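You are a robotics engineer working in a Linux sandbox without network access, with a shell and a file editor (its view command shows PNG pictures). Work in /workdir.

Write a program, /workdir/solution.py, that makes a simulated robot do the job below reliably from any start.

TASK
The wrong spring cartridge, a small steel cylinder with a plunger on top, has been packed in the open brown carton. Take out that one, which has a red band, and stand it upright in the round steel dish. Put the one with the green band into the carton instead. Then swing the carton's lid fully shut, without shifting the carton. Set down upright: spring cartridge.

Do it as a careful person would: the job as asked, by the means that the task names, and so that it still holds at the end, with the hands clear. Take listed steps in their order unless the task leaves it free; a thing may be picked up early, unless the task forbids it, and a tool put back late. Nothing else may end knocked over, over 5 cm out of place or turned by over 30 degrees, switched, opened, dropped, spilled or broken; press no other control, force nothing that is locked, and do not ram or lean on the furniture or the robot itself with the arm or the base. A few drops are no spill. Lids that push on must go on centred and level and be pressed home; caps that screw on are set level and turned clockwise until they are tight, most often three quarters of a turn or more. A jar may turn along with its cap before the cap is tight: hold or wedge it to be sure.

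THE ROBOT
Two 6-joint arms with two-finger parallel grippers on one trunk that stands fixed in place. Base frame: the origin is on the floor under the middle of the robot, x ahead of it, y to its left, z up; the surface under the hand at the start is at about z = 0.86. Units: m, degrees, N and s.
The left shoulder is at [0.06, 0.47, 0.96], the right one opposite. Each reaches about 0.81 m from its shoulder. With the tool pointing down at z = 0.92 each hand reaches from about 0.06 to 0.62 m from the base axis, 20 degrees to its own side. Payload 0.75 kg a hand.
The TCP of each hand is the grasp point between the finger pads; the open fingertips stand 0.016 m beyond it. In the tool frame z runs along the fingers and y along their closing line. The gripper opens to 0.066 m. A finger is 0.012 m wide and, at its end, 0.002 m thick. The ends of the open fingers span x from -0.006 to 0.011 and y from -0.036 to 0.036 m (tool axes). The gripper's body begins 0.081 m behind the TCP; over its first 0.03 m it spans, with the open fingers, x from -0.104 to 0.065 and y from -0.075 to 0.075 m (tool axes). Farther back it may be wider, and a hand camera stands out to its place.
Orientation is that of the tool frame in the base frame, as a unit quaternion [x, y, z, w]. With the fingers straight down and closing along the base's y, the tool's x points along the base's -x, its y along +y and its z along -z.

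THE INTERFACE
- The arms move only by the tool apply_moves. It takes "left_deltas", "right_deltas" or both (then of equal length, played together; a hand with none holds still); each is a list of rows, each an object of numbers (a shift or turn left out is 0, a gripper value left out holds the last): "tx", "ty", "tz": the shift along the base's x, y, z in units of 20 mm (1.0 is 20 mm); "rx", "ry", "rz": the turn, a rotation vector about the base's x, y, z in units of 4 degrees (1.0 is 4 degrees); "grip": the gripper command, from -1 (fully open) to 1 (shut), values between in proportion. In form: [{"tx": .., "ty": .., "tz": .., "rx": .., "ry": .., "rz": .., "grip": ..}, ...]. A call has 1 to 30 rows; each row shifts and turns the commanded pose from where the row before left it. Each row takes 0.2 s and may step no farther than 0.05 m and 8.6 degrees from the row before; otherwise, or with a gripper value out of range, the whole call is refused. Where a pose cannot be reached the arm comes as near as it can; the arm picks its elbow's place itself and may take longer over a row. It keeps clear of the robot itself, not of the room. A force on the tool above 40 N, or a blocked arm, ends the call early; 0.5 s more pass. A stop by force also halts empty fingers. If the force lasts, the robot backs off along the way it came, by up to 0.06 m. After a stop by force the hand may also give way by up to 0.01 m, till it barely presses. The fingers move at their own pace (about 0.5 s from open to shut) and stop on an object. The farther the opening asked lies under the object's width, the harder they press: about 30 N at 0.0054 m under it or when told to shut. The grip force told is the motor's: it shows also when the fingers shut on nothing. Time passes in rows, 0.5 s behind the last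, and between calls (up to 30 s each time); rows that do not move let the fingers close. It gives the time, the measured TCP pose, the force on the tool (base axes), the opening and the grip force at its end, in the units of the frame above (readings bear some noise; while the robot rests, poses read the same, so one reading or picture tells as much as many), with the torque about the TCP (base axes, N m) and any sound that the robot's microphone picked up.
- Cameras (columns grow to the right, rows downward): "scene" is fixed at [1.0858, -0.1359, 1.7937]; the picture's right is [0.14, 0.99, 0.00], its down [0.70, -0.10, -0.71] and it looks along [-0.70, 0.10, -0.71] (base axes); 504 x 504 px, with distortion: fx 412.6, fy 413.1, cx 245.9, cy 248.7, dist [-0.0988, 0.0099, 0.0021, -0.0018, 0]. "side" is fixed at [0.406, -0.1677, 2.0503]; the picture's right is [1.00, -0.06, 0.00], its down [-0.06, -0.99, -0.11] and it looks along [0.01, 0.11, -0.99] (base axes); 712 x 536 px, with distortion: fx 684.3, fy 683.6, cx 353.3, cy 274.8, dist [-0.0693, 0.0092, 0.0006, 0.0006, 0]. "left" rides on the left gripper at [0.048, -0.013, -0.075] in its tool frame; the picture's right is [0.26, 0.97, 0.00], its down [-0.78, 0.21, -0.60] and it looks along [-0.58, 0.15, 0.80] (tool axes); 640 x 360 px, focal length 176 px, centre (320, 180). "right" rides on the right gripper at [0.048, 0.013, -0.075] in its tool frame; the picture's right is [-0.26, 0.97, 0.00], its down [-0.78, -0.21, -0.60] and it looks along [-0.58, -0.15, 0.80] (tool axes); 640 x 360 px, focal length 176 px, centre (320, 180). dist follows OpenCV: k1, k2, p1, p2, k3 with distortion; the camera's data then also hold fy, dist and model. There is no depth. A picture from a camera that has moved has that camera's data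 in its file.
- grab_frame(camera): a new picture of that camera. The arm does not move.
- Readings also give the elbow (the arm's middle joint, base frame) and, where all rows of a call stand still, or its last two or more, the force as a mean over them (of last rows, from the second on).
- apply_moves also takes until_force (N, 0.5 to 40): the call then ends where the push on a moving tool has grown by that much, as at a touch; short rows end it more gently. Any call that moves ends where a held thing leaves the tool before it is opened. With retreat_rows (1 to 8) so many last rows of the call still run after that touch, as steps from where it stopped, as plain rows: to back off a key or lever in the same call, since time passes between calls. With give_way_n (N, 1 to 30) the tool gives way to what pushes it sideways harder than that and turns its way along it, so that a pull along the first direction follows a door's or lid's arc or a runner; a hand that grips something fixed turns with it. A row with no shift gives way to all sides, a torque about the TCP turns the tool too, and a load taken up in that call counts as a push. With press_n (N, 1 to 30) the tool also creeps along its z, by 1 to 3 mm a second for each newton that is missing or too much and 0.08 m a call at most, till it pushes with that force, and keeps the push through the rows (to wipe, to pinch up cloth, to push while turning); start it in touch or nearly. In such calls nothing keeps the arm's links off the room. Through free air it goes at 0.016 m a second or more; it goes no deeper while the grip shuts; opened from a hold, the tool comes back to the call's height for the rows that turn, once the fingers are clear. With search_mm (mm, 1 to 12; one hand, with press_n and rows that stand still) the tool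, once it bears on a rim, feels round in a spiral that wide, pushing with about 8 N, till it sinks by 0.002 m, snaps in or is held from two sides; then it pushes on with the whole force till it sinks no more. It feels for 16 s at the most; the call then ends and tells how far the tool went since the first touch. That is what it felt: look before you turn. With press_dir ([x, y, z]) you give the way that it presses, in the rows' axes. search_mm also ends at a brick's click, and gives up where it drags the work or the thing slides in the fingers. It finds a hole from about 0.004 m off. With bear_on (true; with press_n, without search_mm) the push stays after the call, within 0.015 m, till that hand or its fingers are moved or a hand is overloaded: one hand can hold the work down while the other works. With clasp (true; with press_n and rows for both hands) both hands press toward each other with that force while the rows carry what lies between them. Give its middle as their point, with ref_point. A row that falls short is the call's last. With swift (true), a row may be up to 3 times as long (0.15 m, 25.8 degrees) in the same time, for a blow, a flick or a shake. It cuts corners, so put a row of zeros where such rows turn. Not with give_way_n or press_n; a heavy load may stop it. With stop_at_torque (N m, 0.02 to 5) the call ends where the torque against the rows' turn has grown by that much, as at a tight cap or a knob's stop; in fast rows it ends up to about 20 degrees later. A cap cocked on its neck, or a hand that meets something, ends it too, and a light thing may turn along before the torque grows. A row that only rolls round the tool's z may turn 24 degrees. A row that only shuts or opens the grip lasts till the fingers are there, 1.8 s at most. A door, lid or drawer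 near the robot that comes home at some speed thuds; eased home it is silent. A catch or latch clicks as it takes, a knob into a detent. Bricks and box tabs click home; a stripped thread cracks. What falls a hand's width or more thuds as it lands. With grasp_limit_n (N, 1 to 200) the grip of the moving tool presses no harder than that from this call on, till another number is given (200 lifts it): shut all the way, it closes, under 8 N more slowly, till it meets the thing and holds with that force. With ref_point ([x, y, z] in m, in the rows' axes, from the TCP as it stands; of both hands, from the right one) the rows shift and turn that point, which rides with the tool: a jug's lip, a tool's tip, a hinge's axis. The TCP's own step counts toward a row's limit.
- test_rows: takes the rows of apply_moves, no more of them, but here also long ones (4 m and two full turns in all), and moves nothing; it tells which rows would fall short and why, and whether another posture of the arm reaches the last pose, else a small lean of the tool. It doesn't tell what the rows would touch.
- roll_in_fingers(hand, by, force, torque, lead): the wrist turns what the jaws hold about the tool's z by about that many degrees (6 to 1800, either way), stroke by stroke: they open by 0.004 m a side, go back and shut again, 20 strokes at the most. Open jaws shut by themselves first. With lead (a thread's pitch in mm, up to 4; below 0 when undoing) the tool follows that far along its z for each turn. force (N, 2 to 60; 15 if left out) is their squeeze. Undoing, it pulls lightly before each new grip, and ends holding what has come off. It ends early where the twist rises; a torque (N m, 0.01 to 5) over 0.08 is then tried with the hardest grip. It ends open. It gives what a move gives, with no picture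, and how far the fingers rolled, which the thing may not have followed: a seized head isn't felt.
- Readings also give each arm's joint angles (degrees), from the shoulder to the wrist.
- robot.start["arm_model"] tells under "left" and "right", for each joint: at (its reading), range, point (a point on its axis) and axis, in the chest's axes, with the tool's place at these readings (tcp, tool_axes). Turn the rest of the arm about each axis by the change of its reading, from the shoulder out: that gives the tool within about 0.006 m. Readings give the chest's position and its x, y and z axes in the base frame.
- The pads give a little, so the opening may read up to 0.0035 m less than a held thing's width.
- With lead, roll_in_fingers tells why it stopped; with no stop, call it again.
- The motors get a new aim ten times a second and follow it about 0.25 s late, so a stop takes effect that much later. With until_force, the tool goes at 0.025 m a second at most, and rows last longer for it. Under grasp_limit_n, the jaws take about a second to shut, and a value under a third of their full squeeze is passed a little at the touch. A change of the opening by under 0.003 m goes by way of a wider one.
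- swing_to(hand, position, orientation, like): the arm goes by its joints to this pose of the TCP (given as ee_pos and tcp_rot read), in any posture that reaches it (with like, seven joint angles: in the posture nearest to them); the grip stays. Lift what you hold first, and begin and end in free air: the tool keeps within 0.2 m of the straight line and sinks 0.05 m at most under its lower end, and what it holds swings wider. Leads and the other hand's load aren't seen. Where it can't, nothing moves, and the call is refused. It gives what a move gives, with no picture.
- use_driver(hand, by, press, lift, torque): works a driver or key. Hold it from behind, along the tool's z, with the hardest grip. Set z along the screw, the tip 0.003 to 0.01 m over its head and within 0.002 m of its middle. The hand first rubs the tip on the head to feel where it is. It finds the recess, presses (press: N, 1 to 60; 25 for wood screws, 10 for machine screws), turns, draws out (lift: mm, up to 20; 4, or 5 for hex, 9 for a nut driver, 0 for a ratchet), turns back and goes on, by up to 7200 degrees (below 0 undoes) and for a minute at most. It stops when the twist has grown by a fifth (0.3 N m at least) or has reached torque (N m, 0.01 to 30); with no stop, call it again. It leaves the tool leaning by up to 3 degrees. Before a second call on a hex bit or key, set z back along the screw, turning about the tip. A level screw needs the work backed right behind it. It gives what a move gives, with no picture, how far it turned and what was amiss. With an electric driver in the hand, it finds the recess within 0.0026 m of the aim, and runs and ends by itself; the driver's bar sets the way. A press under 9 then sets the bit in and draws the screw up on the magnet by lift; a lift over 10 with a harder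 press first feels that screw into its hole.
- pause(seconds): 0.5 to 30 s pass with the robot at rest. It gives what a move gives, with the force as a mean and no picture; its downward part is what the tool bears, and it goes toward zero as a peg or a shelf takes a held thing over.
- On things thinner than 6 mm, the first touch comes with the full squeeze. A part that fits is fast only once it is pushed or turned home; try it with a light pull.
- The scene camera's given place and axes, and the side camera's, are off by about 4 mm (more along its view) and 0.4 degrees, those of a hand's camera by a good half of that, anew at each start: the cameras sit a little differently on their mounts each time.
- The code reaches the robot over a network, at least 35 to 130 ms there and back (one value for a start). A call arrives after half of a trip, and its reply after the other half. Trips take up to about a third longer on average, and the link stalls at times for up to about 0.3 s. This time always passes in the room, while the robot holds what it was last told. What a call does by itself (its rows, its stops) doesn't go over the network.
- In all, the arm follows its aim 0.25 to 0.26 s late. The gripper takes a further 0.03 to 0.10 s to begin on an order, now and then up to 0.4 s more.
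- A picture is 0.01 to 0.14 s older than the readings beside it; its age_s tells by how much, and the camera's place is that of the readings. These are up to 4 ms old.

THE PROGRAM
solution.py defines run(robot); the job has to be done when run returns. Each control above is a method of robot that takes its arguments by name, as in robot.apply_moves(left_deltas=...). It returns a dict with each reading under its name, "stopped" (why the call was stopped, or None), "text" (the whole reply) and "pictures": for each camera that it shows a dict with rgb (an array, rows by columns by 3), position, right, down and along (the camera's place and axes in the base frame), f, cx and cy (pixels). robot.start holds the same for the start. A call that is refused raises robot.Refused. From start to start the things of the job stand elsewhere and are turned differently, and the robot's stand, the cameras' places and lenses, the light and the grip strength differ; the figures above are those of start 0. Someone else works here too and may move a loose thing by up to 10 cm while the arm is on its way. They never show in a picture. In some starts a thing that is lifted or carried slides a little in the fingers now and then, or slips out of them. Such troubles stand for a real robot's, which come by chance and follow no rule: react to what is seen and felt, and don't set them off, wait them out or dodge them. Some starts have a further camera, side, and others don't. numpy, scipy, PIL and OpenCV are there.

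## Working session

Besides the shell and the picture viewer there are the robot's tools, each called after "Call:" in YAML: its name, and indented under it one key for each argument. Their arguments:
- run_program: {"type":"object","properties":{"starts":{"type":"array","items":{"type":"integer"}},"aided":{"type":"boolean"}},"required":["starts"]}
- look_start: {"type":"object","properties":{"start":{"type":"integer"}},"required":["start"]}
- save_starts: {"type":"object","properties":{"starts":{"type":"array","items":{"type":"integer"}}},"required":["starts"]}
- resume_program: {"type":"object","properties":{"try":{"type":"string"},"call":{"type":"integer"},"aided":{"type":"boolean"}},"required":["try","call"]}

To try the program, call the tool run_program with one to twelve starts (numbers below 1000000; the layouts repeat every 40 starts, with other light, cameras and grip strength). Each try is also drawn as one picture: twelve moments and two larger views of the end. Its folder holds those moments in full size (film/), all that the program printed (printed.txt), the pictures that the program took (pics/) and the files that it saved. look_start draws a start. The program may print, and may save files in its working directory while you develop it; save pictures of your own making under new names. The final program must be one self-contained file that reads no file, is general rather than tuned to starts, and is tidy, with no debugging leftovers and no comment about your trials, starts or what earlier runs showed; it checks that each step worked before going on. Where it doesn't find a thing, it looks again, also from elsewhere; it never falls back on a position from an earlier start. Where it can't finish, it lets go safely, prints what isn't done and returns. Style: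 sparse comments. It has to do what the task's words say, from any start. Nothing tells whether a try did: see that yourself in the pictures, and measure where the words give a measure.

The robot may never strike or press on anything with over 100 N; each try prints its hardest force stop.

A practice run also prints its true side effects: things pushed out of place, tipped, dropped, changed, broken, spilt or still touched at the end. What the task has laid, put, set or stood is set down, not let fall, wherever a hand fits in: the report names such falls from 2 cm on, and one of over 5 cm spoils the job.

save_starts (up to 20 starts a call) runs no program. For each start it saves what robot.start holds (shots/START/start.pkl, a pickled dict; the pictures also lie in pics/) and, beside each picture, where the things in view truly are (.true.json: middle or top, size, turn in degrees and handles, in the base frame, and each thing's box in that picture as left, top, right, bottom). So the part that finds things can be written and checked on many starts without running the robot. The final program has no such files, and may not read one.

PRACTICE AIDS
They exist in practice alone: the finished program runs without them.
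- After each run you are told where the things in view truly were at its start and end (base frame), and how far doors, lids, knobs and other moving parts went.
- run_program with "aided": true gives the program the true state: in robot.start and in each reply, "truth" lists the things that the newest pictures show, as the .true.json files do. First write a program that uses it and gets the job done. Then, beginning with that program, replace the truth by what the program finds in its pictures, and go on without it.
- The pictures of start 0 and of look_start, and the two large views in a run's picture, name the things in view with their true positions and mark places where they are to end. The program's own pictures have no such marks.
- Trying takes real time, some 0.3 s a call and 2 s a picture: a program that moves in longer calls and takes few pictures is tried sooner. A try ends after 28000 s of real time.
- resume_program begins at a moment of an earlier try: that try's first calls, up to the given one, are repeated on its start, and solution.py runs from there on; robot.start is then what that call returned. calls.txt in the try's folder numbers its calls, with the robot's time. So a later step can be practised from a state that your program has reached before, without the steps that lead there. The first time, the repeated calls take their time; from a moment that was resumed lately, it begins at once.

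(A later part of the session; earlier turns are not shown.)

Call:
run_program:
  starts: [5,10,13,22,30,7,19,24,27,32]
  aided: true

```text
start 5: the program ran to its end; ended at 421 s after 268 calls; force stops 0; side effects: none; picture: runs/016_start5/film.png
truly, at the start (base frame, m): spring cartridge middle [0.55, 0.051, 0.876], turned -90.0 degrees; dish top [0.553, -0.142, 0.874], turned -77.0 degrees; spring cartridge middle [0.357, -0.235, 0.873], turned -18.0 degrees; parts carton middle [0.55, 0.05, 0.916], turned 0.0 degrees; carton lid middle [0.55, 0.161, 1.054], turned to 110.1 degrees (shut 0.0, open 175.0); cartridge plunger middle [0.357, -0.235, 0.892], slid to -0.0 (shut 0.0, open 0.009); carton tuck flap middle [0.55, 0.177, 1.128], turned to -4.0 degrees (shut -4.0, open 35.0); lifting lever middle [0.679, 0.321, 1.044], turned to 0.0 degrees (shut 0.0, open 30.0); gauge zero key middle [0.679, 0.385, 0.985], slid to -0.0 (shut 0.0, open 0.002); gauge spindle middle [0.689, 0.385, 0.998], slid to -0.0 (shut 0.0, open 0.03)
truly, at the end (base frame, m): spring cartridge middle [0.554, -0.143, 0.887], turned -135.0 degrees; dish top [0.553, -0.142, 0.874], turned -77.0 degrees; spring cartridge middle [0.549, 0.065, 0.876], turned -21.0 degrees; parts carton middle [0.548, 0.05, 0.916], turned 0.0 degrees; carton lid middle [0.548, 0.049, 0.972], turned to -0.0 degrees (shut 0.0, open 175.0); lifting lever middle [0.679, 0.321, 1.044], turned to 0.0 degrees (shut 0.0, open 30.0); gauge spindle middle [0.689, 0.385, 0.998], slid to -0.0 (shut 0.0, open 0.03)
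truly, parts that move: carton lid turns from 0 (shut) to 175 (open) degrees: 110.1 at the start, -0 to 110.4 on the way, -0 at the end; cartridge plunger slides from 0 (shut) to 9 (open) mm: -0 at the start, -0 to -0 on the way, -0 at the end; carton tuck flap turns from -4 (shut) to 35 (open) degrees: -4 at the start, -4 to 0.7 on the way, -0.6 at the end; lifting lever turns from 0 (shut) to 30 (open) degrees: 0 at the start, 0 to 0 on the way, 0 at the end; gauge zero key slides from 0 (shut) to 2 (open) mm: -0 at the start, -0 to -0 on the way, -0 at the end; gauge spindle slides from 0 (shut) to 30 (open) mm: -0 at the start, -0 to -0 on the way, -0 at the end
Done.

start 10: the program ran to its end; ended at 671 s after 416 calls; force stops 0; side effects: none; picture: runs/016_start10/film.png
truly, at the start (base frame, m): spring cartridge middle [0.5, -0.099, 0.876], turned -90.0 degrees; dish top [0.504, -0.416, 0.874], turned 23.0 degrees; spring cartridge middle [0.474, -0.287, 0.873], turned 151.0 degrees; parts carton middle [0.5, -0.1, 0.916], turned 0.0 degrees; carton lid middle [0.5, 0.011, 1.054], turned to 110.1 degrees (shut 0.0, open 175.0); steel parts dish middle [0.504, -0.416, 0.881], turned 23.0 degrees; cartridge plunger middle [0.474, -0.287, 0.892], slid to -0.0 (shut 0.0, open 0.009); tare key middle [0.57, 0.396, 0.888], slid to -0.0 (shut 0.0, open 0.002); sample key middle [0.57, 0.37, 0.888], slid to -0.0 (shut 0.0, open 0.002); tester power switch middle [0.578, 0.57, 0.895], turned to -35.0 degrees (shut -35.0, open 35.0); gauge spindle middle [0.639, 0.235, 0.998], slid to -0.0 (shut 0.0, open 0.03)
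truly, at the end (base frame, m): spring cartridge middle [0.503, -0.414, 0.887], turned -39.0 degrees; dish top [0.504, -0.416, 0.874], turned 23.0 degrees; spring cartridge middle [0.495, -0.101, 0.876], turned 82.0 degrees; parts carton middle [0.499, -0.099, 0.916], turned 0.0 degrees; carton lid middle [0.499, -0.101, 0.972], turned to -0.0 degrees (shut 0.0, open 175.0); cartridge plunger middle [0.503, -0.414, 0.906], slid to -0.0 (shut 0.0, open 0.009); steel parts dish middle [0.504, -0.416, 0.881], turned 23.0 degrees; tare key middle [0.57, 0.396, 0.888], slid to -0.0 (shut 0.0, open 0.002); sample key middle [0.57, 0.37, 0.888], slid to -0.0 (shut 0.0, open 0.002); tester power switch middle [0.578, 0.57, 0.895], turned to -35.0 degrees (shut -35.0, open 35.0); carton tuck flap middle [0.499, -0.175, 0.962], turned to -0.6 degrees (shut -4.0, open 35.0); gauge spindle middle [0.639, 0.235, 0.998], slid to -0.0 (shut 0.0, open 0.03); counting scale middle [0.66, 0.42, 0.886], turned -90.0 degrees
truly, parts that move: carton lid turns from 0 (shut) to 175 (open) degrees: 110.1 at the start, -0 to 111.5 on the way, -0 at the end; cartridge plunger slides from 0 (shut) to 9 (open) mm: -0 at the start, -0 to -0 on the way, -0 at the end; tare key slides from 0 (shut) to 2 (open) mm: -0 at the start, -0 to -0 on the way, -0 at the end; sample key slides from 0 (shut) to 2 (open) mm: -0 at the start, -0 to -0 on the way, -0 at the end; tester power switch turns from -35 (shut) to 35 (open) degrees: -35 at the start, -35 to -35 on the way, -35 at the end; gauge spindle slides from 0 (shut) to 30 (open) mm: -0 at the start, -0 to -0 on the way, -0 at the end; carton tuck flap turns from -4 (shut) to 35 (open) degrees: -4 at the start, -4 to 0.4 on the way, -0.6 at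 the end; bagged adjusting bolt top turns from 0 (shut) to 70 (open) degrees: 0.3 at the start, 0.3 to 0.3 on the way, 0.3 at the end
Trying again: the cartridge is out of sight.
Trying again: the cartridge slipped out of the fingers.
Trying again: stopped in row 2 (right hand): the held thing left the tool; the commanded pose is now the measured one.
Trying again: the cartridge slipped out of the fingers.
Done.

start 13: the program ran to its end; ended at 286 s after 187 calls; force stops 0; side effects: none; picture: runs/016_start13/film.png
truly, at the start (base frame, m): spring cartridge middle [0.45, -0.049, 0.876], turned -90.0 degrees; dish top [0.387, -0.327, 0.874], turned -88.0 degrees; spring cartridge middle [0.414, -0.178, 0.873], turned -49.0 degrees; parts carton middle [0.45, -0.05, 0.916], turned 0.0 degrees; carton lid middle [0.45, 0.061, 1.054], turned to 110.1 degrees (shut 0.0, open 175.0); steel parts dish middle [0.387, -0.327, 0.881], turned -88.0 degrees; tare key middle [0.52, 0.446, 0.888], slid to -0.0 (shut 0.0, open 0.002); sample key middle [0.52, 0.42, 0.888], slid to -0.0 (shut 0.0, open 0.002); gauge spindle middle [0.589, 0.285, 0.998], slid to -0.0 (shut 0.0, open 0.03); tester power switch middle [0.528, 0.62, 0.895], turned to -35.0 degrees (shut -35.0, open 35.0); lifting lever middle [0.579, 0.221, 1.044], turned to 0.0 degrees (shut 0.0, open 30.0); cartridge plunger middle [0.414, -0.178, 0.892], slid to -0.0 (shut 0.0, open 0.009); counting scale middle [0.61, 0.47, 0.886], turned -90.0 degrees; carton tuck flap middle [0.45, 0.077, 1.128], turned to -4.0 degrees (shut -4.0, open 35.0); bagged timing belt middle [0.62, -0.43, 0.865], turned 16.0 degrees; height gauge middle [0.615, 0.285, 0.967], turned -90.0 degrees
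truly, at the end (base frame, m): spring cartridge middle [0.389, -0.325, 0.887], turned -91.0 degrees; dish top [0.387, -0.327, 0.874], turned -88.0 degrees; spring cartridge middle [0.448, -0.07, 0.876], turned 154.0 degrees; parts carton middle [0.45, -0.05, 0.916], turned 0.0 degrees; carton lid middle [0.45, -0.051, 0.972], turned to -0.0 degrees (shut 0.0, open 175.0); cartridge plunger middle [0.389, -0.325, 0.906], slid to -0.0 (shut 0.0, open 0.009); steel parts dish middle [0.387, -0.327, 0.881], turned -88.0 degrees; tare key middle [0.52, 0.446, 0.888], slid to -0.0 (shut 0.0, open 0.002); sample key middle [0.52, 0.42, 0.888], slid to -0.0 (shut 0.0, open 0.002); gauge spindle middle [0.589, 0.285, 0.998], slid to -0.0 (shut 0.0, open 0.03); tester power switch middle [0.528, 0.62, 0.895], turned to -35.0 degrees (shut -35.0, open 35.0); lifting lever middle [0.579, 0.221, 1.044], turned to 0.0 degrees (shut 0.0, open 30.0); counting scale middle [0.61, 0.47, 0.886], turned -90.0 degrees; carton tuck flap middle [0.45, -0.126, 0.962], turned to -0.6 degrees (shut -4.0, open 35.0); bagged timing belt middle [0.62, -0.43, 0.865], turned 16.0 degrees; height gauge middle [0.615, 0.285, 0.967], turned -90.0 degrees
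truly, parts that move: carton lid turns from 0 (shut) to 175 (open) degrees: 110.1 at the start, -0 to 110.2 on the way, -0 at the end; tare key slides from 0 (shut) to 2 (open) mm: -0 at the start, -0 to -0 on the way, -0 at the end; sample key slides from 0 (shut) to 2 (open) mm: -0 at the start, -0 to -0 on the way, -0 at the end; gauge spindle slides from 0 (shut) to 30 (open) mm: -0 at the start, -0 to -0 on the way, -0 at the end; tester power switch turns from -35 (shut) to 35 (open) degrees: -35 at the start, -35 to -35 on the way, -35 at the end; lifting lever turns from 0 (shut) to 30 (open) degrees: 0 at the start, 0 to 0 on the way, 0 at the end; cartridge plunger slides from 0 (shut) to 9 (open) mm: -0 at the start, -0 to -0 on the way, -0 at the end; carton tuck flap turns from -4 (shut) to 35 (open) degrees: -4 at the start, -4 to 0.3 on the way, -0.6 at the end
Done.

start 22: the program ran to its end; ended at 265 s after 156 calls; force stops 0; side effects: none; picture: runs/016_start22/film.png
truly, at the start (base frame, m): spring cartridge middle [0.45, -0.049, 0.876], turned -90.0 degrees; dish top [0.457, -0.309, 0.874], turned -108.0 degrees; spring cartridge middle [0.24, -0.264, 0.873], turned -44.0 degrees; parts carton middle [0.45, -0.05, 0.916], turned 0.0 degrees; carton lid middle [0.45, 0.061, 1.054], turned to 110.1 degrees (shut 0.0, open 175.0); cartridge plunger middle [0.24, -0.264, 0.892], slid to -0.0 (shut 0.0, open 0.009); tare key middle [0.52, 0.446, 0.888], slid to -0.0 (shut 0.0, open 0.002); sample key middle [0.52, 0.42, 0.888], slid to -0.0 (shut 0.0, open 0.002); steel parts dish middle [0.457, -0.309, 0.881], turned -108.0 degrees; gauge spindle middle [0.589, 0.285, 0.998], slid to -0.0 (shut 0.0, open 0.03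); tester power switch middle [0.528, 0.62, 0.895], turned to -35.0 degrees (shut -35.0, open 35.0); lifting lever middle [0.579, 0.221, 1.044], turned to 0.0 degrees (shut 0.0, open 30.0); counting scale middle [0.61, 0.47, 0.886], turned -90.0 degrees; carton tuck flap middle [0.45, 0.077, 1.128], turned to -4.0 degrees (shut -4.0, open 35.0); bagged timing belt middle [0.62, -0.43, 0.865], turned 16.0 degrees; height gauge middle [0.615, 0.285, 0.967], turned -90.0 degrees
truly, at the end (base frame, m): spring cartridge middle [0.457, -0.31, 0.887], turned -88.0 degrees; dish top [0.457, -0.309, 0.874], turned -108.0 degrees; spring cartridge middle [0.446, -0.048, 0.876], turned 161.0 degrees; parts carton middle [0.45, -0.05, 0.916], turned 0.0 degrees; carton lid middle [0.45, -0.051, 0.972], turned to -0.0 degrees (shut 0.0, open 175.0); cartridge plunger middle [0.457, -0.31, 0.906], slid to -0.0 (shut 0.0, open 0.009); tare key middle [0.52, 0.446, 0.888], slid to -0.0 (shut 0.0, open 0.002); sample key middle [0.52, 0.42, 0.888], slid to -0.0 (shut 0.0, open 0.002); steel parts dish middle [0.457, -0.309, 0.881], turned -108.0 degrees; tester power switch middle [0.528, 0.62, 0.895], turned to -35.0 degrees (shut -35.0, open 35.0); gauge spindle middle [0.589, 0.285, 0.998], slid to -0.0 (shut 0.0, open 0.03); lifting lever middle [0.579, 0.221, 1.044], turned to 0.0 degrees (shut 0.0, open 30.0); counting scale middle [0.61, 0.47, 0.886], turned -90.0 degrees; carton tuck flap middle [0.45, -0.126, 0.962], turned to -0.6 degrees (shut -4.0, open 35.0); bagged timing belt middle [0.62, -0.43, 0.865], turned 16.0 degrees; bagged timing belt middle [0.616, -0.358, 0.867], turned -11.0 degrees
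truly, parts that move: carton lid turns from 0 (shut) to 175 (open) degrees: 110.1 at the start, -0 to 110.2 on the way, -0 at the end; cartridge plunger slides from 0 (shut) to 9 (open) mm: -0 at the start, -0 to -0 on the way, -0 at the end; tare key slides from 0 (shut) to 2 (open) mm: -0 at the start, -0 to -0 on the way, -0 at the end; sample key slides from 0 (shut) to 2 (open) mm: -0 at the start, -0 to -0 on the way, -0 at the end; gauge spindle slides from 0 (shut) to 30 (open) mm: -0 at the start, -0 to -0 on the way, -0 at the end; tester power switch turns from -35 (shut) to 35 (open) degrees: -35 at the start, -35 to -35 on the way, -35 at the end; lifting lever turns from 0 (shut) to 30 (open) degrees: 0 at the start, 0 to 0 on the way, 0 at the end; carton tuck flap turns from -4 (shut) to 35 (open) degrees: -4 at the start, -4 to 0.1 on the way, -0.6 at the end
Done.

start 30: the program ran to its end; ended at 257 s after 150 calls; force stops 0; side effects: none; picture: runs/016_start30/film.png
truly, at the start (base frame, m): spring cartridge middle [0.45, -0.099, 0.876], turned -90.0 degrees; dish top [0.459, -0.342, 0.874], turned 115.0 degrees; spring cartridge middle [0.251, -0.219, 0.873], turned 157.0 degrees; parts carton middle [0.45, -0.1, 0.916], turned 0.0 degrees; carton lid middle [0.45, 0.011, 1.054], turned to 110.1 degrees (shut 0.0, open 175.0); steel parts dish middle [0.459, -0.342, 0.881], turned 115.0 degrees; tare key middle [0.52, 0.396, 0.888], slid to -0.0 (shut 0.0, open 0.002); tester power switch middle [0.528, 0.57, 0.895], turned to -35.0 degrees (shut -35.0, open 35.0); sample key middle [0.52, 0.37, 0.888], slid to -0.0 (shut 0.0, open 0.002); cartridge plunger middle [0.251, -0.219, 0.892], slid to -0.0 (shut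 0.0, open 0.009); gauge zero key middle [0.579, 0.235, 0.985], slid to -0.0 (shut 0.0, open 0.002); gauge spindle middle [0.589, 0.235, 0.998], slid to -0.0 (shut 0.0, open 0.03); counting scale middle [0.61, 0.42, 0.886], turned -90.0 degrees; lifting lever middle [0.579, 0.171, 1.044], turned to 0.0 degrees (shut 0.0, open 30.0); sensor tester middle [0.61, 0.62, 0.9], turned -90.0 degrees; bagged timing belt middle [0.62, -0.48, 0.865], turned 16.0 degrees
truly, at the end (base frame, m): spring cartridge middle [0.458, -0.341, 0.887], turned -88.0 degrees; dish top [0.459, -0.342, 0.874], turned 115.0 degrees; spring cartridge middle [0.447, -0.098, 0.876], turned -24.0 degrees; parts carton middle [0.45, -0.1, 0.916], turned 0.0 degrees; carton lid middle [0.45, -0.101, 0.972], turned to -0.0 degrees (shut 0.0, open 175.0); cartridge plunger middle [0.458, -0.341, 0.906], slid to -0.0 (shut 0.0, open 0.009); steel parts dish middle [0.459, -0.342, 0.881], turned 115.0 degrees; tare key middle [0.52, 0.396, 0.888], slid to -0.0 (shut 0.0, open 0.002); tester power switch middle [0.528, 0.57, 0.895], turned to -35.0 degrees (shut -35.0, open 35.0); sample key middle [0.52, 0.37, 0.888], slid to -0.0 (shut 0.0, open 0.002); carton tuck flap middle [0.45, -0.176, 0.962], turned to -0.6 degrees (shut -4.0, open 35.0); gauge zero key middle [0.579, 0.235, 0.985], slid to -0.0 (shut 0.0, open 0.002); gauge spindle middle [0.589, 0.235, 0.998], slid to -0.0 (shut 0.0, open 0.03); counting scale middle [0.61, 0.42, 0.886], turned -90.0 degrees; lifting lever middle [0.579, 0.171, 1.044], turned to 0.0 degrees (shut 0.0, open 30.0); sensor tester middle [0.61, 0.62, 0.9], turned -90.0 degrees
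truly, parts that move: carton lid turns from 0 (shut) to 175 (open) degrees: 110.1 at the start, -0 to 110.2 on the way, -0 at the end; tare key slides from 0 (shut) to 2 (open) mm: -0 at the start, -0 to -0 on the way, -0 at the end; tester power switch turns from -35 (shut) to 35 (open) degrees: -35 at the start, -35 to -35 on the way, -35 at the end; sample key slides from 0 (shut) to 2 (open) mm: -0 at the start, -0 to -0 on the way, -0 at the end; cartridge plunger slides from 0 (shut) to 9 (open) mm: -0 at the start, -0 to -0 on the way, -0 at the end; gauge zero key slides from 0 (shut) to 2 (open) mm: -0 at the start, -0 to -0 on the way, -0 at the end; gauge spindle slides from 0 (shut) to 30 (open) mm: -0 at the start, -0 to -0 on the way, -0 at the end; lifting lever turns from 0 (shut) to 30 (open) degrees: 0 at the start, 0 to 0 on the way, 0 at the end
Done.

start 7: the program ran to its end; ended at 72 s after 37 calls; force stops 0; side effects: none; picture: runs/016_start7/film.png
truly, at the start (base frame, m): spring cartridge middle [0.45, 0.051, 0.876], turned -90.0 degrees; dish top [0.453, -0.201, 0.874], turned 6.0 degrees; spring cartridge middle [0.315, -0.242, 0.873], turned 52.0 degrees; parts carton middle [0.45, 0.05, 0.916], turned 0.0 degrees; carton lid middle [0.45, 0.161, 1.054], turned to 110.1 degrees (shut 0.0, open 175.0); carton tuck flap middle [0.45, 0.177, 1.128], turned to -4.0 degrees (shut -4.0, open 35.0); lifting lever middle [0.579, 0.321, 1.044], turned to 0.0 degrees (shut 0.0, open 30.0); gauge zero key middle [0.579, 0.385, 0.985], slid to -0.0 (shut 0.0, open 0.002); gauge spindle middle [0.589, 0.385, 0.998], slid to -0.0 (shut 0.0, open 0.03); cartridge plunger middle [0.315, -0.242, 0.892], slid to -0.0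 (shut 0.0, open 0.009); height gauge middle [0.615, 0.385, 0.967], turned -90.0 degrees; steel parts dish middle [0.453, -0.201, 0.881], turned 6.0 degrees; counting scale middle [0.61, 0.57, 0.886], turned -90.0 degrees; tester power switch middle [0.528, 0.72, 0.895], turned to -35.0 degrees (shut -35.0, open 35.0); bagged timing belt middle [0.627, -0.458, 0.865], turned 6.0 degrees
truly, at the end (base frame, m): spring cartridge middle [0.519, 0.026, 0.876], turned -79.0 degrees; dish top [0.453, -0.201, 0.874], turned 6.0 degrees; spring cartridge middle [0.315, -0.242, 0.873], turned 52.0 degrees; parts carton middle [0.45, 0.05, 0.916], turned 0.0 degrees; carton lid middle [0.45, 0.161, 1.054], turned to 110.1 degrees (shut 0.0, open 175.0); carton tuck flap middle [0.45, 0.177, 1.128], turned to -4.0 degrees (shut -4.0, open 35.0); lifting lever middle [0.579, 0.321, 1.044], turned to 0.0 degrees (shut 0.0, open 30.0); cartridge plunger middle [0.315, -0.242, 0.892], slid to -0.0 (shut 0.0, open 0.009); gauge zero key middle [0.579, 0.385, 0.985], slid to -0.0 (shut 0.0, open 0.002); gauge spindle middle [0.589, 0.385, 0.998], slid to -0.0 (shut 0.0, open 0.03); steel parts dish middle [0.453, -0.201, 0.881], turned 6.0 degrees; height gauge middle [0.615, 0.385, 0.967], turned -90.0 degrees; counting scale middle [0.61, 0.57, 0.886], turned -90.0 degrees; tester power switch middle [0.528, 0.72, 0.895], turned to -35.0 degrees (shut -35.0, open 35.0); bagged timing belt middle [0.627, -0.458, 0.865], turned 6.0 degrees; bagged timing belt middle [0.62, -0.33, 0.865], turned 16.0 degrees
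truly, parts that move: carton lid turns from 0 (shut) to 175 (open) degrees: 110.1 at the start, 110.1 to 110.1 on the way, 110.1 at the end; carton tuck flap turns from -4 (shut) to 35 (open) degrees: -4 at the start, -4 to -4 on the way, -4 at the end; lifting lever turns from 0 (shut) to 30 (open) degrees: 0 at the start, 0 to 0 on the way, 0 at the end; gauge zero key slides from 0 (shut) to 2 (open) mm: -0 at the start, -0 to -0 on the way, -0 at the end; gauge spindle slides from 0 (shut) to 30 (open) mm: -0 at the start, -0 to -0 on the way, -0 at the end; cartridge plunger slides from 0 (shut) to 9 (open) mm: -0 at the start, -0 to -0 on the way, -0 at the end; tester power switch turns from -35 (shut) to 35 (open) degrees: -35 at the start, -35 to -35 on the way, -35 at the end; bagged adjusting bolt top turns from 0 (shut) to 70 (open) degrees: 0.3 at the start, 0.3 to 0.3 on the way, 0.3 at the end
Trying again: the cartridge is out of sight.
Giving up: no hand can get at the red cartridge.
Not done: stand the red cartridge in the dish; stand the green cartridge in the carton; check that the red one still stands in the dish; shut the lid.

start 19: the program ran to its end; ended at 233 s after 141 calls; force stops 0; side effects: none; picture: runs/016_start19/film.png
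truly, at the start (base frame, m): spring cartridge middle [0.5, 0.001, 0.876], turned -90.0 degrees; dish top [0.488, -0.234, 0.874], turned -87.0 degrees; spring cartridge middle [0.323, -0.14, 0.873], turned 88.0 degrees; parts carton middle [0.5, 0.0, 0.916], turned 0.0 degrees; carton lid middle [0.5, 0.111, 1.054], turned to 110.1 degrees (shut 0.0, open 175.0); gauge zero key middle [0.629, 0.335, 0.985], slid to -0.0 (shut 0.0, open 0.002); carton tuck flap middle [0.5, 0.127, 1.128], turned to -4.0 degrees (shut -4.0, open 35.0); gauge spindle middle [0.639, 0.335, 0.998], slid to -0.0 (shut 0.0, open 0.03); lifting lever middle [0.629, 0.271, 1.044], turned to 0.0 degrees (shut 0.0, open 30.0); steel parts dish middle [0.488, -0.234, 0.881], turned -87.0 degrees; cartridge plunger middle [0.323, -0.14, 0.892], slid to -0.0 (shut 0.0, open 0.009); tester power switch middle [0.578, 0.67, 0.895], turned to -35.0 degrees (shut -35.0, open 35.0)
truly, at the end (base frame, m): spring cartridge middle [0.49, -0.232, 0.887], turned -105.0 degrees; dish top [0.488, -0.234, 0.874], turned -87.0 degrees; spring cartridge middle [0.503, 0.0, 0.876], turned 83.0 degrees; parts carton middle [0.5, 0.0, 0.916], turned 0.0 degrees; carton lid middle [0.5, -0.001, 0.972], turned to -0.0 degrees (shut 0.0, open 175.0); cartridge plunger middle [0.49, -0.232, 0.906], slid to -0.0 (shut 0.0, open 0.009); gauge zero key middle [0.629, 0.335, 0.985], slid to -0.0 (shut 0.0, open 0.002); gauge spindle middle [0.639, 0.335, 0.998], slid to -0.0 (shut 0.0, open 0.03); lifting lever middle [0.629, 0.271, 1.044], turned to 0.0 degrees (shut 0.0, open 30.0); steel parts dish middle [0.488, -0.234, 0.881], turned -87.0 degrees; tester power switch middle [0.578, 0.67, 0.895], turned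 to -35.0 degrees (shut -35.0, open 35.0)
truly, parts that move: carton lid turns from 0 (shut) to 175 (open) degrees: 110.1 at the start, -0 to 110.2 on the way, -0 at the end; gauge zero key slides from 0 (shut) to 2 (open) mm: -0 at the start, -0 to -0 on the way, -0 at the end; carton tuck flap turns from -4 (shut) to 35 (open) degrees: -4 at the start, -4 to 0.1 on the way, -0.6 at the end; gauge spindle slides from 0 (shut) to 30 (open) mm: -0 at the start, -0 to -0 on the way, -0 at the end; lifting lever turns from 0 (shut) to 30 (open) degrees: 0 at the start, 0 to 0 on the way, 0 at the end; cartridge plunger slides from 0 (shut) to 9 (open) mm: -0 at the start, -0 to 0.5 on the way, -0 at the end; tester power switch turns from -35 (shut) to 35 (open) degrees: -35 at the start, -35 to -35 on the way, -35 at the end; bagged adjusting bolt top turns from 0 (shut) to 70 (open) degrees: 0.3 at the start, 0.3 to 0.3 on the way, 0.3 at the end
Done.

start 24: the program ran to its end; ended at 257 s after 155 calls; force stops 0; side effects: none; picture: runs/016_start24/film.png
truly, at the start (base frame, m): spring cartridge middle [0.45, -0.099, 0.876], turned -90.0 degrees; dish top [0.471, -0.337, 0.874], turned -83.0 degrees; spring cartridge middle [0.336, -0.228, 0.873], turned 141.0 degrees; parts carton middle [0.45, -0.1, 0.916], turned 0.0 degrees; carton lid middle [0.45, 0.011, 1.054], turned to 110.1 degrees (shut 0.0, open 175.0); tare key middle [0.52, 0.396, 0.888], slid to -0.0 (shut 0.0, open 0.002); steel parts dish middle [0.471, -0.337, 0.881], turned -83.0 degrees; cartridge plunger middle [0.336, -0.228, 0.892], slid to -0.0 (shut 0.0, open 0.009); tester power switch middle [0.528, 0.57, 0.895], turned to -35.0 degrees (shut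 -35.0, open 35.0); sample key middle [0.52, 0.37, 0.888], slid to -0.0 (shut 0.0, open 0.002); test key middle [0.535, 0.604, 0.894], slid to -0.0 (shut 0.0, open 0.002); gauge zero key middle [0.579, 0.235, 0.985], slid to -0.0 (shut 0.0, open 0.002); gauge spindle middle [0.589, 0.235, 0.998], slid to -0.0 (shut 0.0, open 0.03); counting scale middle [0.61, 0.42, 0.886], turned -90.0 degrees; lifting lever middle [0.579, 0.171, 1.044], turned to 0.0 degrees (shut 0.0, open 30.0); sensor tester middle [0.61, 0.62, 0.9], turned -90.0 degrees
truly, at the end (base frame, m): spring cartridge middle [0.474, -0.338, 0.887], turned -90.0 degrees; dish top [0.471, -0.337, 0.874], turned -83.0 degrees; spring cartridge middle [0.448, -0.095, 0.876], turned -60.0 degrees; parts carton middle [0.45, -0.1, 0.916], turned 0.0 degrees; carton lid middle [0.45, -0.101, 0.972], turned to -0.0 degrees (shut 0.0, open 175.0); cartridge plunger middle [0.474, -0.338, 0.906], slid to -0.0 (shut 0.0, open 0.009); tare key middle [0.52, 0.396, 0.888], slid to -0.0 (shut 0.0, open 0.002); steel parts dish middle [0.471, -0.337, 0.881], turned -83.0 degrees; tester power switch middle [0.528, 0.57, 0.895], turned to -35.0 degrees (shut -35.0, open 35.0); sample key middle [0.52, 0.37, 0.888], slid to -0.0 (shut 0.0, open 0.002); test key middle [0.535, 0.604, 0.894], slid to -0.0 (shut 0.0, open 0.002); carton tuck flap middle [0.45, -0.176, 0.962], turned to -0.6 degrees (shut -4.0, open 35.0); gauge zero key middle [0.579, 0.235, 0.985], slid to -0.0 (shut 0.0, open 0.002); gauge spindle middle [0.589, 0.235, 0.998], slid to -0.0 (shut 0.0, open 0.03); counting scale middle [0.61, 0.42, 0.886], turned -90.0 degrees; lifting lever middle [0.579, 0.171, 1.044], turned to 0.0 degrees (shut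 0.0, open 30.0)
truly, parts that move: carton lid turns from 0 (shut) to 175 (open) degrees: 110.1 at the start, -0 to 110.2 on the way, -0 at the end; tare key slides from 0 (shut) to 2 (open) mm: -0 at the start, -0 to -0 on the way, -0 at the end; cartridge plunger slides from 0 (shut) to 9 (open) mm: -0 at the start, -0 to -0 on the way, -0 at the end; tester power switch turns from -35 (shut) to 35 (open) degrees: -35 at the start, -35 to -35 on the way, -35 at the end; sample key slides from 0 (shut) to 2 (open) mm: -0 at the start, -0 to -0 on the way, -0 at the end; test key slides from 0 (shut) to 2 (open) mm: -0 at the start, -0 to -0 on the way, -0 at the end; gauge zero key slides from 0 (shut) to 2 (open) mm: -0 at the start, -0 to -0 on the way, -0 at the end; gauge spindle slides from 0 (shut) to 30 (open) mm: -0 at the start, -0 to -0 on the way, -0 at the end
Done.

start 27: the program ran to its end; ended at 271 s after 163 calls; force stops 0; side effects: none; picture: runs/016_start27/film.png
truly, at the start (base frame, m): spring cartridge middle [0.45, 0.001, 0.876], turned -90.0 degrees; dish top [0.44, -0.276, 0.874], turned -21.0 degrees; spring cartridge middle [0.315, -0.268, 0.873], turned 170.0 degrees; parts carton middle [0.45, 0.0, 0.916], turned 0.0 degrees; carton lid middle [0.45, 0.111, 1.054], turned to 110.1 degrees (shut 0.0, open 175.0); cartridge plunger middle [0.315, -0.268, 0.892], slid to -0.0 (shut 0.0, open 0.009); sample key middle [0.52, 0.47, 0.888], slid to -0.0 (shut 0.0, open 0.002); tare key middle [0.52, 0.496, 0.888], slid to -0.0 (shut 0.0, open 0.002); gauge zero key middle [0.579, 0.335, 0.985], slid to -0.0 (shut 0.0, open 0.002); gauge spindle middle [0.589, 0.335, 0.998], slid to -0.0 (shut 0.0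, open 0.03); lifting lever middle [0.579, 0.271, 1.044], turned to 0.0 degrees (shut 0.0, open 30.0); steel parts dish middle [0.44, -0.276, 0.881], turned -21.0 degrees; carton tuck flap middle [0.45, 0.127, 1.128], turned to -4.0 degrees (shut -4.0, open 35.0); tester power switch middle [0.528, 0.67, 0.895], turned to -35.0 degrees (shut -35.0, open 35.0); counting scale middle [0.61, 0.52, 0.886], turned -90.0 degrees; height gauge middle [0.615, 0.335, 0.967], turned -90.0 degrees
truly, at the end (base frame, m): spring cartridge middle [0.441, -0.275, 0.887], turned -93.0 degrees; dish top [0.44, -0.276, 0.874], turned -21.0 degrees; spring cartridge middle [0.457, 0.02, 0.876], turned -150.0 degrees; parts carton middle [0.45, 0.0, 0.916], turned 0.0 degrees; carton lid middle [0.45, -0.001, 0.972], turned to -0.0 degrees (shut 0.0, open 175.0); cartridge plunger middle [0.441, -0.275, 0.906], slid to -0.0 (shut 0.0, open 0.009); sample key middle [0.52, 0.47, 0.888], slid to -0.0 (shut 0.0, open 0.002); tare key middle [0.52, 0.496, 0.888], slid to -0.0 (shut 0.0, open 0.002); gauge zero key middle [0.579, 0.335, 0.985], slid to -0.0 (shut 0.0, open 0.002); gauge spindle middle [0.589, 0.335, 0.998], slid to -0.0 (shut 0.0, open 0.03); lifting lever middle [0.579, 0.271, 1.044], turned to 0.0 degrees (shut 0.0, open 30.0); steel parts dish middle [0.44, -0.276, 0.881], turned -21.0 degrees; tester power switch middle [0.528, 0.67, 0.895], turned to -35.0 degrees (shut -35.0, open 35.0); counting scale middle [0.61, 0.52, 0.886], turned -90.0 degrees; height gauge middle [0.615, 0.335, 0.967], turned -90.0 degrees; bagged timing belt middle [0.627, -0.508, 0.865], turned 6.0 degrees
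truly, parts that move: carton lid turns from 0 (shut) to 175 (open) degrees: 110.1 at the start, -0 to 110.2 on the way, -0 at the end; cartridge plunger slides from 0 (shut) to 9 (open) mm: -0 at the start, -0 to -0 on the way, -0 at the end; sample key slides from 0 (shut) to 2 (open) mm: -0 at the start, -0 to -0 on the way, -0 at the end; tare key slides from 0 (shut) to 2 (open) mm: -0 at the start, -0 to -0 on the way, -0 at the end; gauge zero key slides from 0 (shut) to 2 (open) mm: -0 at the start, -0 to -0 on the way, -0 at the end; gauge spindle slides from 0 (shut) to 30 (open) mm: -0 at the start, -0 to -0 on the way, -0 at the end; lifting lever turns from 0 (shut) to 30 (open) degrees: 0 at the start, 0 to 0 on the way, 0 at the end; carton tuck flap turns from -4 (shut) to 35 (open) degrees: -4 at the start, -4 to -0.6 on the way, -0.6 at the end
Trying again: the cartridge is out of sight.
Done.

start 32: the program ran to its end; ended at 299 s after 177 calls; force stops 0; side effects: none; picture: runs/016_start32/film.png
truly, at the start (base frame, m): spring cartridge middle [0.5, -0.049, 0.876], turned -90.0 degrees; dish top [0.489, -0.256, 0.874], turned -136.0 degrees; spring cartridge middle [0.339, -0.278, 0.873], turned -117.0 degrees; parts carton middle [0.5, -0.05, 0.916], turned 0.0 degrees; carton lid middle [0.5, 0.061, 1.054], turned to 110.1 degrees (shut 0.0, open 175.0); cartridge plunger middle [0.339, -0.278, 0.892], slid to -0.0 (shut 0.0, open 0.009); tare key middle [0.57, 0.446, 0.888], slid to -0.0 (shut 0.0, open 0.002); sample key middle [0.57, 0.42, 0.888], slid to -0.0 (shut 0.0, open 0.002); steel parts dish middle [0.489, -0.256, 0.881], turned -136.0 degrees; tester power switch middle [0.578, 0.62, 0.895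], turned to -35.0 degrees (shut -35.0, open 35.0); gauge zero key middle [0.629, 0.285, 0.985], slid to -0.0 (shut 0.0, open 0.002); gauge spindle middle [0.639, 0.285, 0.998], slid to -0.0 (shut 0.0, open 0.03); lifting lever middle [0.629, 0.221, 1.044], turned to 0.0 degrees (shut 0.0, open 30.0); carton tuck flap middle [0.5, 0.077, 1.128], turned to -4.0 degrees (shut -4.0, open 35.0)
truly, at the end (base frame, m): spring cartridge middle [0.487, -0.253, 0.887], turned -88.0 degrees; dish top [0.489, -0.256, 0.874], turned -136.0 degrees; spring cartridge middle [0.503, -0.03, 0.876], turned -92.0 degrees; parts carton middle [0.5, -0.05, 0.916], turned 0.0 degrees; carton lid middle [0.5, -0.051, 0.972], turned to -0.0 degrees (shut 0.0, open 175.0); cartridge plunger middle [0.487, -0.253, 0.906], slid to -0.0 (shut 0.0, open 0.009); tare key middle [0.57, 0.446, 0.888], slid to -0.0 (shut 0.0, open 0.002); sample key middle [0.57, 0.42, 0.888], slid to -0.0 (shut 0.0, open 0.002); steel parts dish middle [0.489, -0.256, 0.881], turned -136.0 degrees; tester power switch middle [0.578, 0.62, 0.895], turned to -35.0 degrees (shut -35.0, open 35.0); gauge zero key middle [0.629, 0.285, 0.985], slid to -0.0 (shut 0.0, open 0.002); gauge spindle middle [0.639, 0.285, 0.998], slid to -0.0 (shut 0.0, open 0.03); lifting lever middle [0.629, 0.221, 1.044], turned to 0.0 degrees (shut 0.0, open 30.0); carton tuck flap middle [0.5, -0.126, 0.962], turned to -0.6 degrees (shut -4.0, open 35.0); counting scale middle [0.66, 0.47, 0.886], turned -90.0 degrees
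truly, parts that move: carton lid turns from 0 (shut) to 175 (open) degrees: 110.1 at the start, -0 to 110.1 on the way, -0 at the end; cartridge plunger slides from 0 (shut) to 9 (open) mm: -0 at the start, -0 to -0 on the way, -0 at the end; tare key slides from 0 (shut) to 2 (open) mm: -0 at the start, -0 to -0 on the way, -0 at the end; sample key slides from 0 (shut) to 2 (open) mm: -0 at the start, -0 to -0 on the way, -0 at the end; tester power switch turns from -35 (shut) to 35 (open) degrees: -35 at the start, -35 to -35 on the way, -35 at the end; gauge zero key slides from 0 (shut) to 2 (open) mm: -0 at the start, -0 to -0 on the way, -0 at the end; gauge spindle slides from 0 (shut) to 30 (open) mm: -0 at the start, -0 to -0 on the way, -0 at the end; lifting lever turns from 0 (shut) to 30 (open) degrees: 0 at the start, 0 to 0 on the way, 0 at the end
Trying again: the cartridge is out of sight.
Done.
```

```bash
cd /workdir && ls && wc -l src/* && cat build.sh && cat src/a_base.py src/b_see.py
```

```text
__pycache__
br.py
build.sh
cam.py
common.py
crop.py
ed.py
geo.py
grip.py
head.py
mont.py
mv.py
o1
o2
old
pics
runs
shots
solution.py
src
start0
summ.py
t_all.py
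t_b5.py
t_bare.py
t_blob.py
t_c.py
t_cal.py
t_ch.py
t_dish.py
t_f.py
t_feas.py
t_fg.py
t_fg2.py
t_fg3.py
t_fg4.py
t_fit.py
t_glob.py
t_hand.py
t_m.py
t_map.py
t_map2.py
t_plan.py
t_rt.py
t_show.py
t_z.py
t_z2.py
v
vw.py
z.py
   66 src/a_base.py
  150 src/b2_things.py
  146 src/b3_cart.py
  115 src/b_see.py
  177 src/c_plan.py
   97 src/d_arm.py
  446 src/e_job.py
  139 src/x_debug.py
 1336 total
#!/bin/bash
cd /workdir; cat src/a_base.py src/b_see.py src/b2_things.py src/b3_cart.py src/c_plan.py src/d_arm.py src/e_job.py > solution.py
[ "$1" = final ] || cat src/x_debug.py >> solution.py
python -m py_compile solution.py
"""Swap the spring cartridge in the carton for the right one, then shut the lid.

A pose is (x, y, z, yaw, lean, tilt) of the TCP; the carton is (x, y, yaw, lid angle). Units: m and degrees.
"""
import itertools
from functools import partial
from types import SimpleNamespace

import cv2
import numpy as np
from scipy.spatial.transform import Rotation

TABLE, FAR = 0.86, 9.0
UP = np.array([0.0, 0.0, 1.0])

# Carton: half length, half width, height, card thickness, lid length. The hinge is on its +y side.
HX, HY, HIGH, CARD, LID = 0.119, 0.0825, 0.112, 0.003, 0.166
DISH_RADIUS, DISH_HIGH, DISH_INNER, DISH_FLOOR = 0.075, 0.042, 0.063, 0.014
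# Cartridge: the height of its middle, standing and lying; from there, its band, and (radius, from, to) of its
# hexagonal foot, its body, and the plunger's stem and head.
STANDING, LYING, BODY, BAND = 0.016, 0.012, 0.011, (0.001, 0.006)
SHAPE = ((0.013, -STANDING, -0.009), (BODY, -0.009, 0.011), (0.0036, 0.011, 0.0215), (0.0065, 0.0215, 0.024))
RESTING = [UP] + [np.array([0.996 * np.cos(a), 0.996 * np.sin(a), -0.09]) for a in np.radians(range(0, 360, 15))]

SHOULDER = {'left': np.array([0.06, 0.47, 0.96]), 'right': np.array([0.06, -0.47, 0.96])}
UPPER_ARM, FOREARM, WRIST, MAX_GAP, OPEN = 0.3058, 0.3, 0.2, 0.066, 0.046
# Tool frame: where a held cartridge's middle belongs, the fingertips, the camera, a place in its clear view.
PINCH, TIP, CAMERA, SIGHT = np.array([[0.0025, 0, 0.013], [0.0025, 0, 0.016], [0.048, 0, -0.075], [0.005, 0, 0.17]])
# A cartridge is held by its body or, where room is short, this much higher by the plunger's head.
HOLDS = (0.0, 0.021)
# Poses are rated by the room round the hand, up to ROOM, less costs, as for each degree that a cartridge is set askew.
ROOM, SLANT_COST = 0.02, 6e-4
# The way down to a cartridge or its place has about so many levels, this far apart.
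TOP, LEVEL = 9, 0.015
LEANS, TILTS = np.arange(-48, 49, 4), (-12, -6, 0, 6, 12)


class Setback(Exception):
    """A step went wrong and is worth another try."""


class Failed(Exception):
    """The job can't be finished."""


def first(entry):
    return entry[0]


def unit(v):
    return v / np.maximum(np.linalg.norm(v, axis=-1, keepdims=True), 1e-9)


def turn(axis, degrees):
    return Rotation.from_euler(axis, degrees, degrees=True).as_matrix()


def tool_axes(angles):
    """All zero is fingers down. Lean swings their tips out toward the heading yaw, tilt swings them sideways."""
    return turn('ZYX', np.asarray(angles) * (1, -1, 1)) * (-1, 1, -1)


def grid(*ranges):
    return np.stack(np.meshgrid(*ranges, indexing='ij'), -1).reshape(-1, len(ranges))


class View:
    """A picture with its camera. Given the arm that carries the camera, the fingers are left out."""

    def __init__(self, picture, arm=None):
        self.rgb = np.asarray(picture['rgb'])[..., :3].astype(np.float32) / 255
        self.position = np.array(picture['position'], float)
        self.axes = np.array([picture['right'], picture['down'], picture['along']], float)
        self.focal = np.array([picture['f'], picture.get('fy') or picture['f']])
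        self.centre = np.array([picture['cx'], picture['cy']])
        self.dist = picture.get('dist')
        self.free = np.ones(self.rgb.shape[:2], np.float32)
        self.redness, self.fields = self.tones(0.5)[..., 1].copy(), {}
        if arm is not None:
            self.tcp = arm.position - arm.shift
            self.move(arm.shift, arm.twist)
            self.position += arm.axes @ arm.mount
            for piece in finger_pieces(arm.gap):
                outline = self.pixels(piece @ arm.axes.T + arm.position)
                cv2.fillConvexPoly(self.free, cv2.convexHull(outline.round().astype(np.int32)), 0)
            self.free = cv2.erode(self.free, np.ones((9, 9)))

    def move(self, shift, twist):
        """Shift the camera, and turn it about the TCP."""
        self.position = self.tcp + shift + twist @ (self.position - self.tcp)
        self.tcp, self.axes = self.tcp + shift, self.axes @ twist.T

    def pixels(self, points):
        local = ((points - self.position).reshape(-1, 3) @ self.axes.T).reshape(np.shape(points))
        flat = local[..., :2] / np.maximum(local[..., 2:], 1e-3)
        if self.dist is not None:
            k1, k2, p1, p2, k3 = self.dist
            x, y = flat[..., 0], flat[..., 1]
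            r2 = np.minimum(x * x + y * y, 2)
            gain = 1 + r2 * (k1 + r2 * (k2 + r2 * k3))
            flat = np.stack([x * gain + 2 * p1 * x * y + p2 * (r2 + 2 * x * x),
                             y * gain + 2 * p2 * x * y + p1 * (r2 + 2 * y * y)], -1)
        return flat * self.focal + self.centre

    def sample(self, image, pixels):
        flat = np.clip(pixels, -50, 5000).astype(np.float32).reshape(-1, pixels.shape[-2], 2)
        values = np.concatenate([cv2.remap(image, flat[i:i + 30000], None, cv2.INTER_LINEAR)
                                 for i in range(0, len(flat), 30000)])
        return values.reshape(pixels.shape[:-1] + image.shape[2:])

    def tones(self, blur=0.6):
        """Log brightness, red against green, and yellow against blue."""
        r, g, b = cv2.split(np.log(cv2.GaussianBlur(self.rgb, (0, 0), blur) + 0.12))
        return cv2.merge([(r + g + b) / 3, r - g, (r + g) / 2 - b])

    def field(self, blur):
        """Edge strength, saturating toward 1, as a vector at twice the edge's angle."""
        if blur not in self.fields:
            tones = self.tones() * np.float32([1, 2.5, 2])
            gx, gy = (cv2.Scharr(tones, cv2.CV_32F, *order, scale=1 / 32) for order in ((1, 0), (0, 1)))
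            xx, yy, xy = (gx * gx).sum(-1), (gy * gy).sum(-1), (gx * gy).sum(-1)
            size = np.sqrt(xx + yy) + 1e-6
            scale = cv2.erode(self.free, np.ones((5, 5))) / (size * (size + 0.06))
            field = cv2.merge([(yy - xx) * scale, -2 * xy * scale])
            self.fields[blur] = cv2.GaussianBlur(field, (0, 0), blur) * (1 + blur / 2) if blur else field
        return self.fields[blur]

    def match(self, points, directions, blur):
        """How well the picture's edges run through the points along the directions (-1 to 1 each)."""
        pixels = self.pixels(points)
        dx, dy = np.moveaxis(unit(self.pixels(points + 0.001 * directions) - pixels), -1, 0)
        field = self.sample(self.field(blur), pixels)
        return field[..., 0] * (dx * dx - dy * dy) + field[..., 1] * 2 * dx * dy

    def sees(self, points):
        return self.sample(self.free, self.pixels(points).reshape(1, -1, 2)).reshape(np.shape(points)[:-1]) > 0.99


def finger_pieces(gap):
    """Corners of convex pieces that cover the fingers in the hand camera's picture (tool frame)."""
    rings = ((-75, -2, 18, 26), (-53, -14, 27, 25), (-47, -12, 27, 25), (-33, -9, 18, 20), (15, -3, 9, 2))
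    return [np.array([(x, side * (gap * 500 + y), z) for z, low, high, thick in pair
                      for x in (low, high) for y in (0.5, thick + 1)]) / 1000
            for side in (-1, 1) for pair in zip(rings, rings[1:])]


def climb(score, start, spread, rounds=10, count=160):
    """Maximise score (of a batch of parameter rows) by sampling round the best rows, again and again."""
    random = np.random.default_rng(0)
    mean = best = np.array(start, float)
    shape = np.diag(np.array(spread, float))
    for _ in range(rounds):
        trials = mean + random.standard_normal((count, len(shape))) @ shape
        trials[0] = best
        scores = score(trials)
        elite = trials[np.argsort(-scores)[:count // 8]]
        shape = (elite - mean) / np.sqrt(len(elite))
        best, mean = elite[0], elite.mean(0)
    return best, float(scores.max())


def line_points(corners, spacing):
    """Points and directions along a chain of corners."""
    points, directions = [], []
    for a, b in zip(np.array(corners[:-1], float), np.array(corners[1:], float)):
        count = max(2, round(np.linalg.norm(b - a) / spacing))
        points.append(a + np.outer((np.arange(count) + 0.5) / count, b - a))
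        directions.append(np.tile(unit(b - a), (count, 1)))
    return np.vstack(points), np.vstack(directions)


def ring_points(radius, height, count):
    angles = np.arange(count) * 2 * np.pi / count
    cos, sin = np.cos(angles), np.sin(angles)
    return np.c_[radius * cos, radius * sin, np.full(count, height)], np.c_[-sin, cos, 0 * cos]


def joined(parts):
    return tuple(np.vstack(column) for column in zip(*parts))
```

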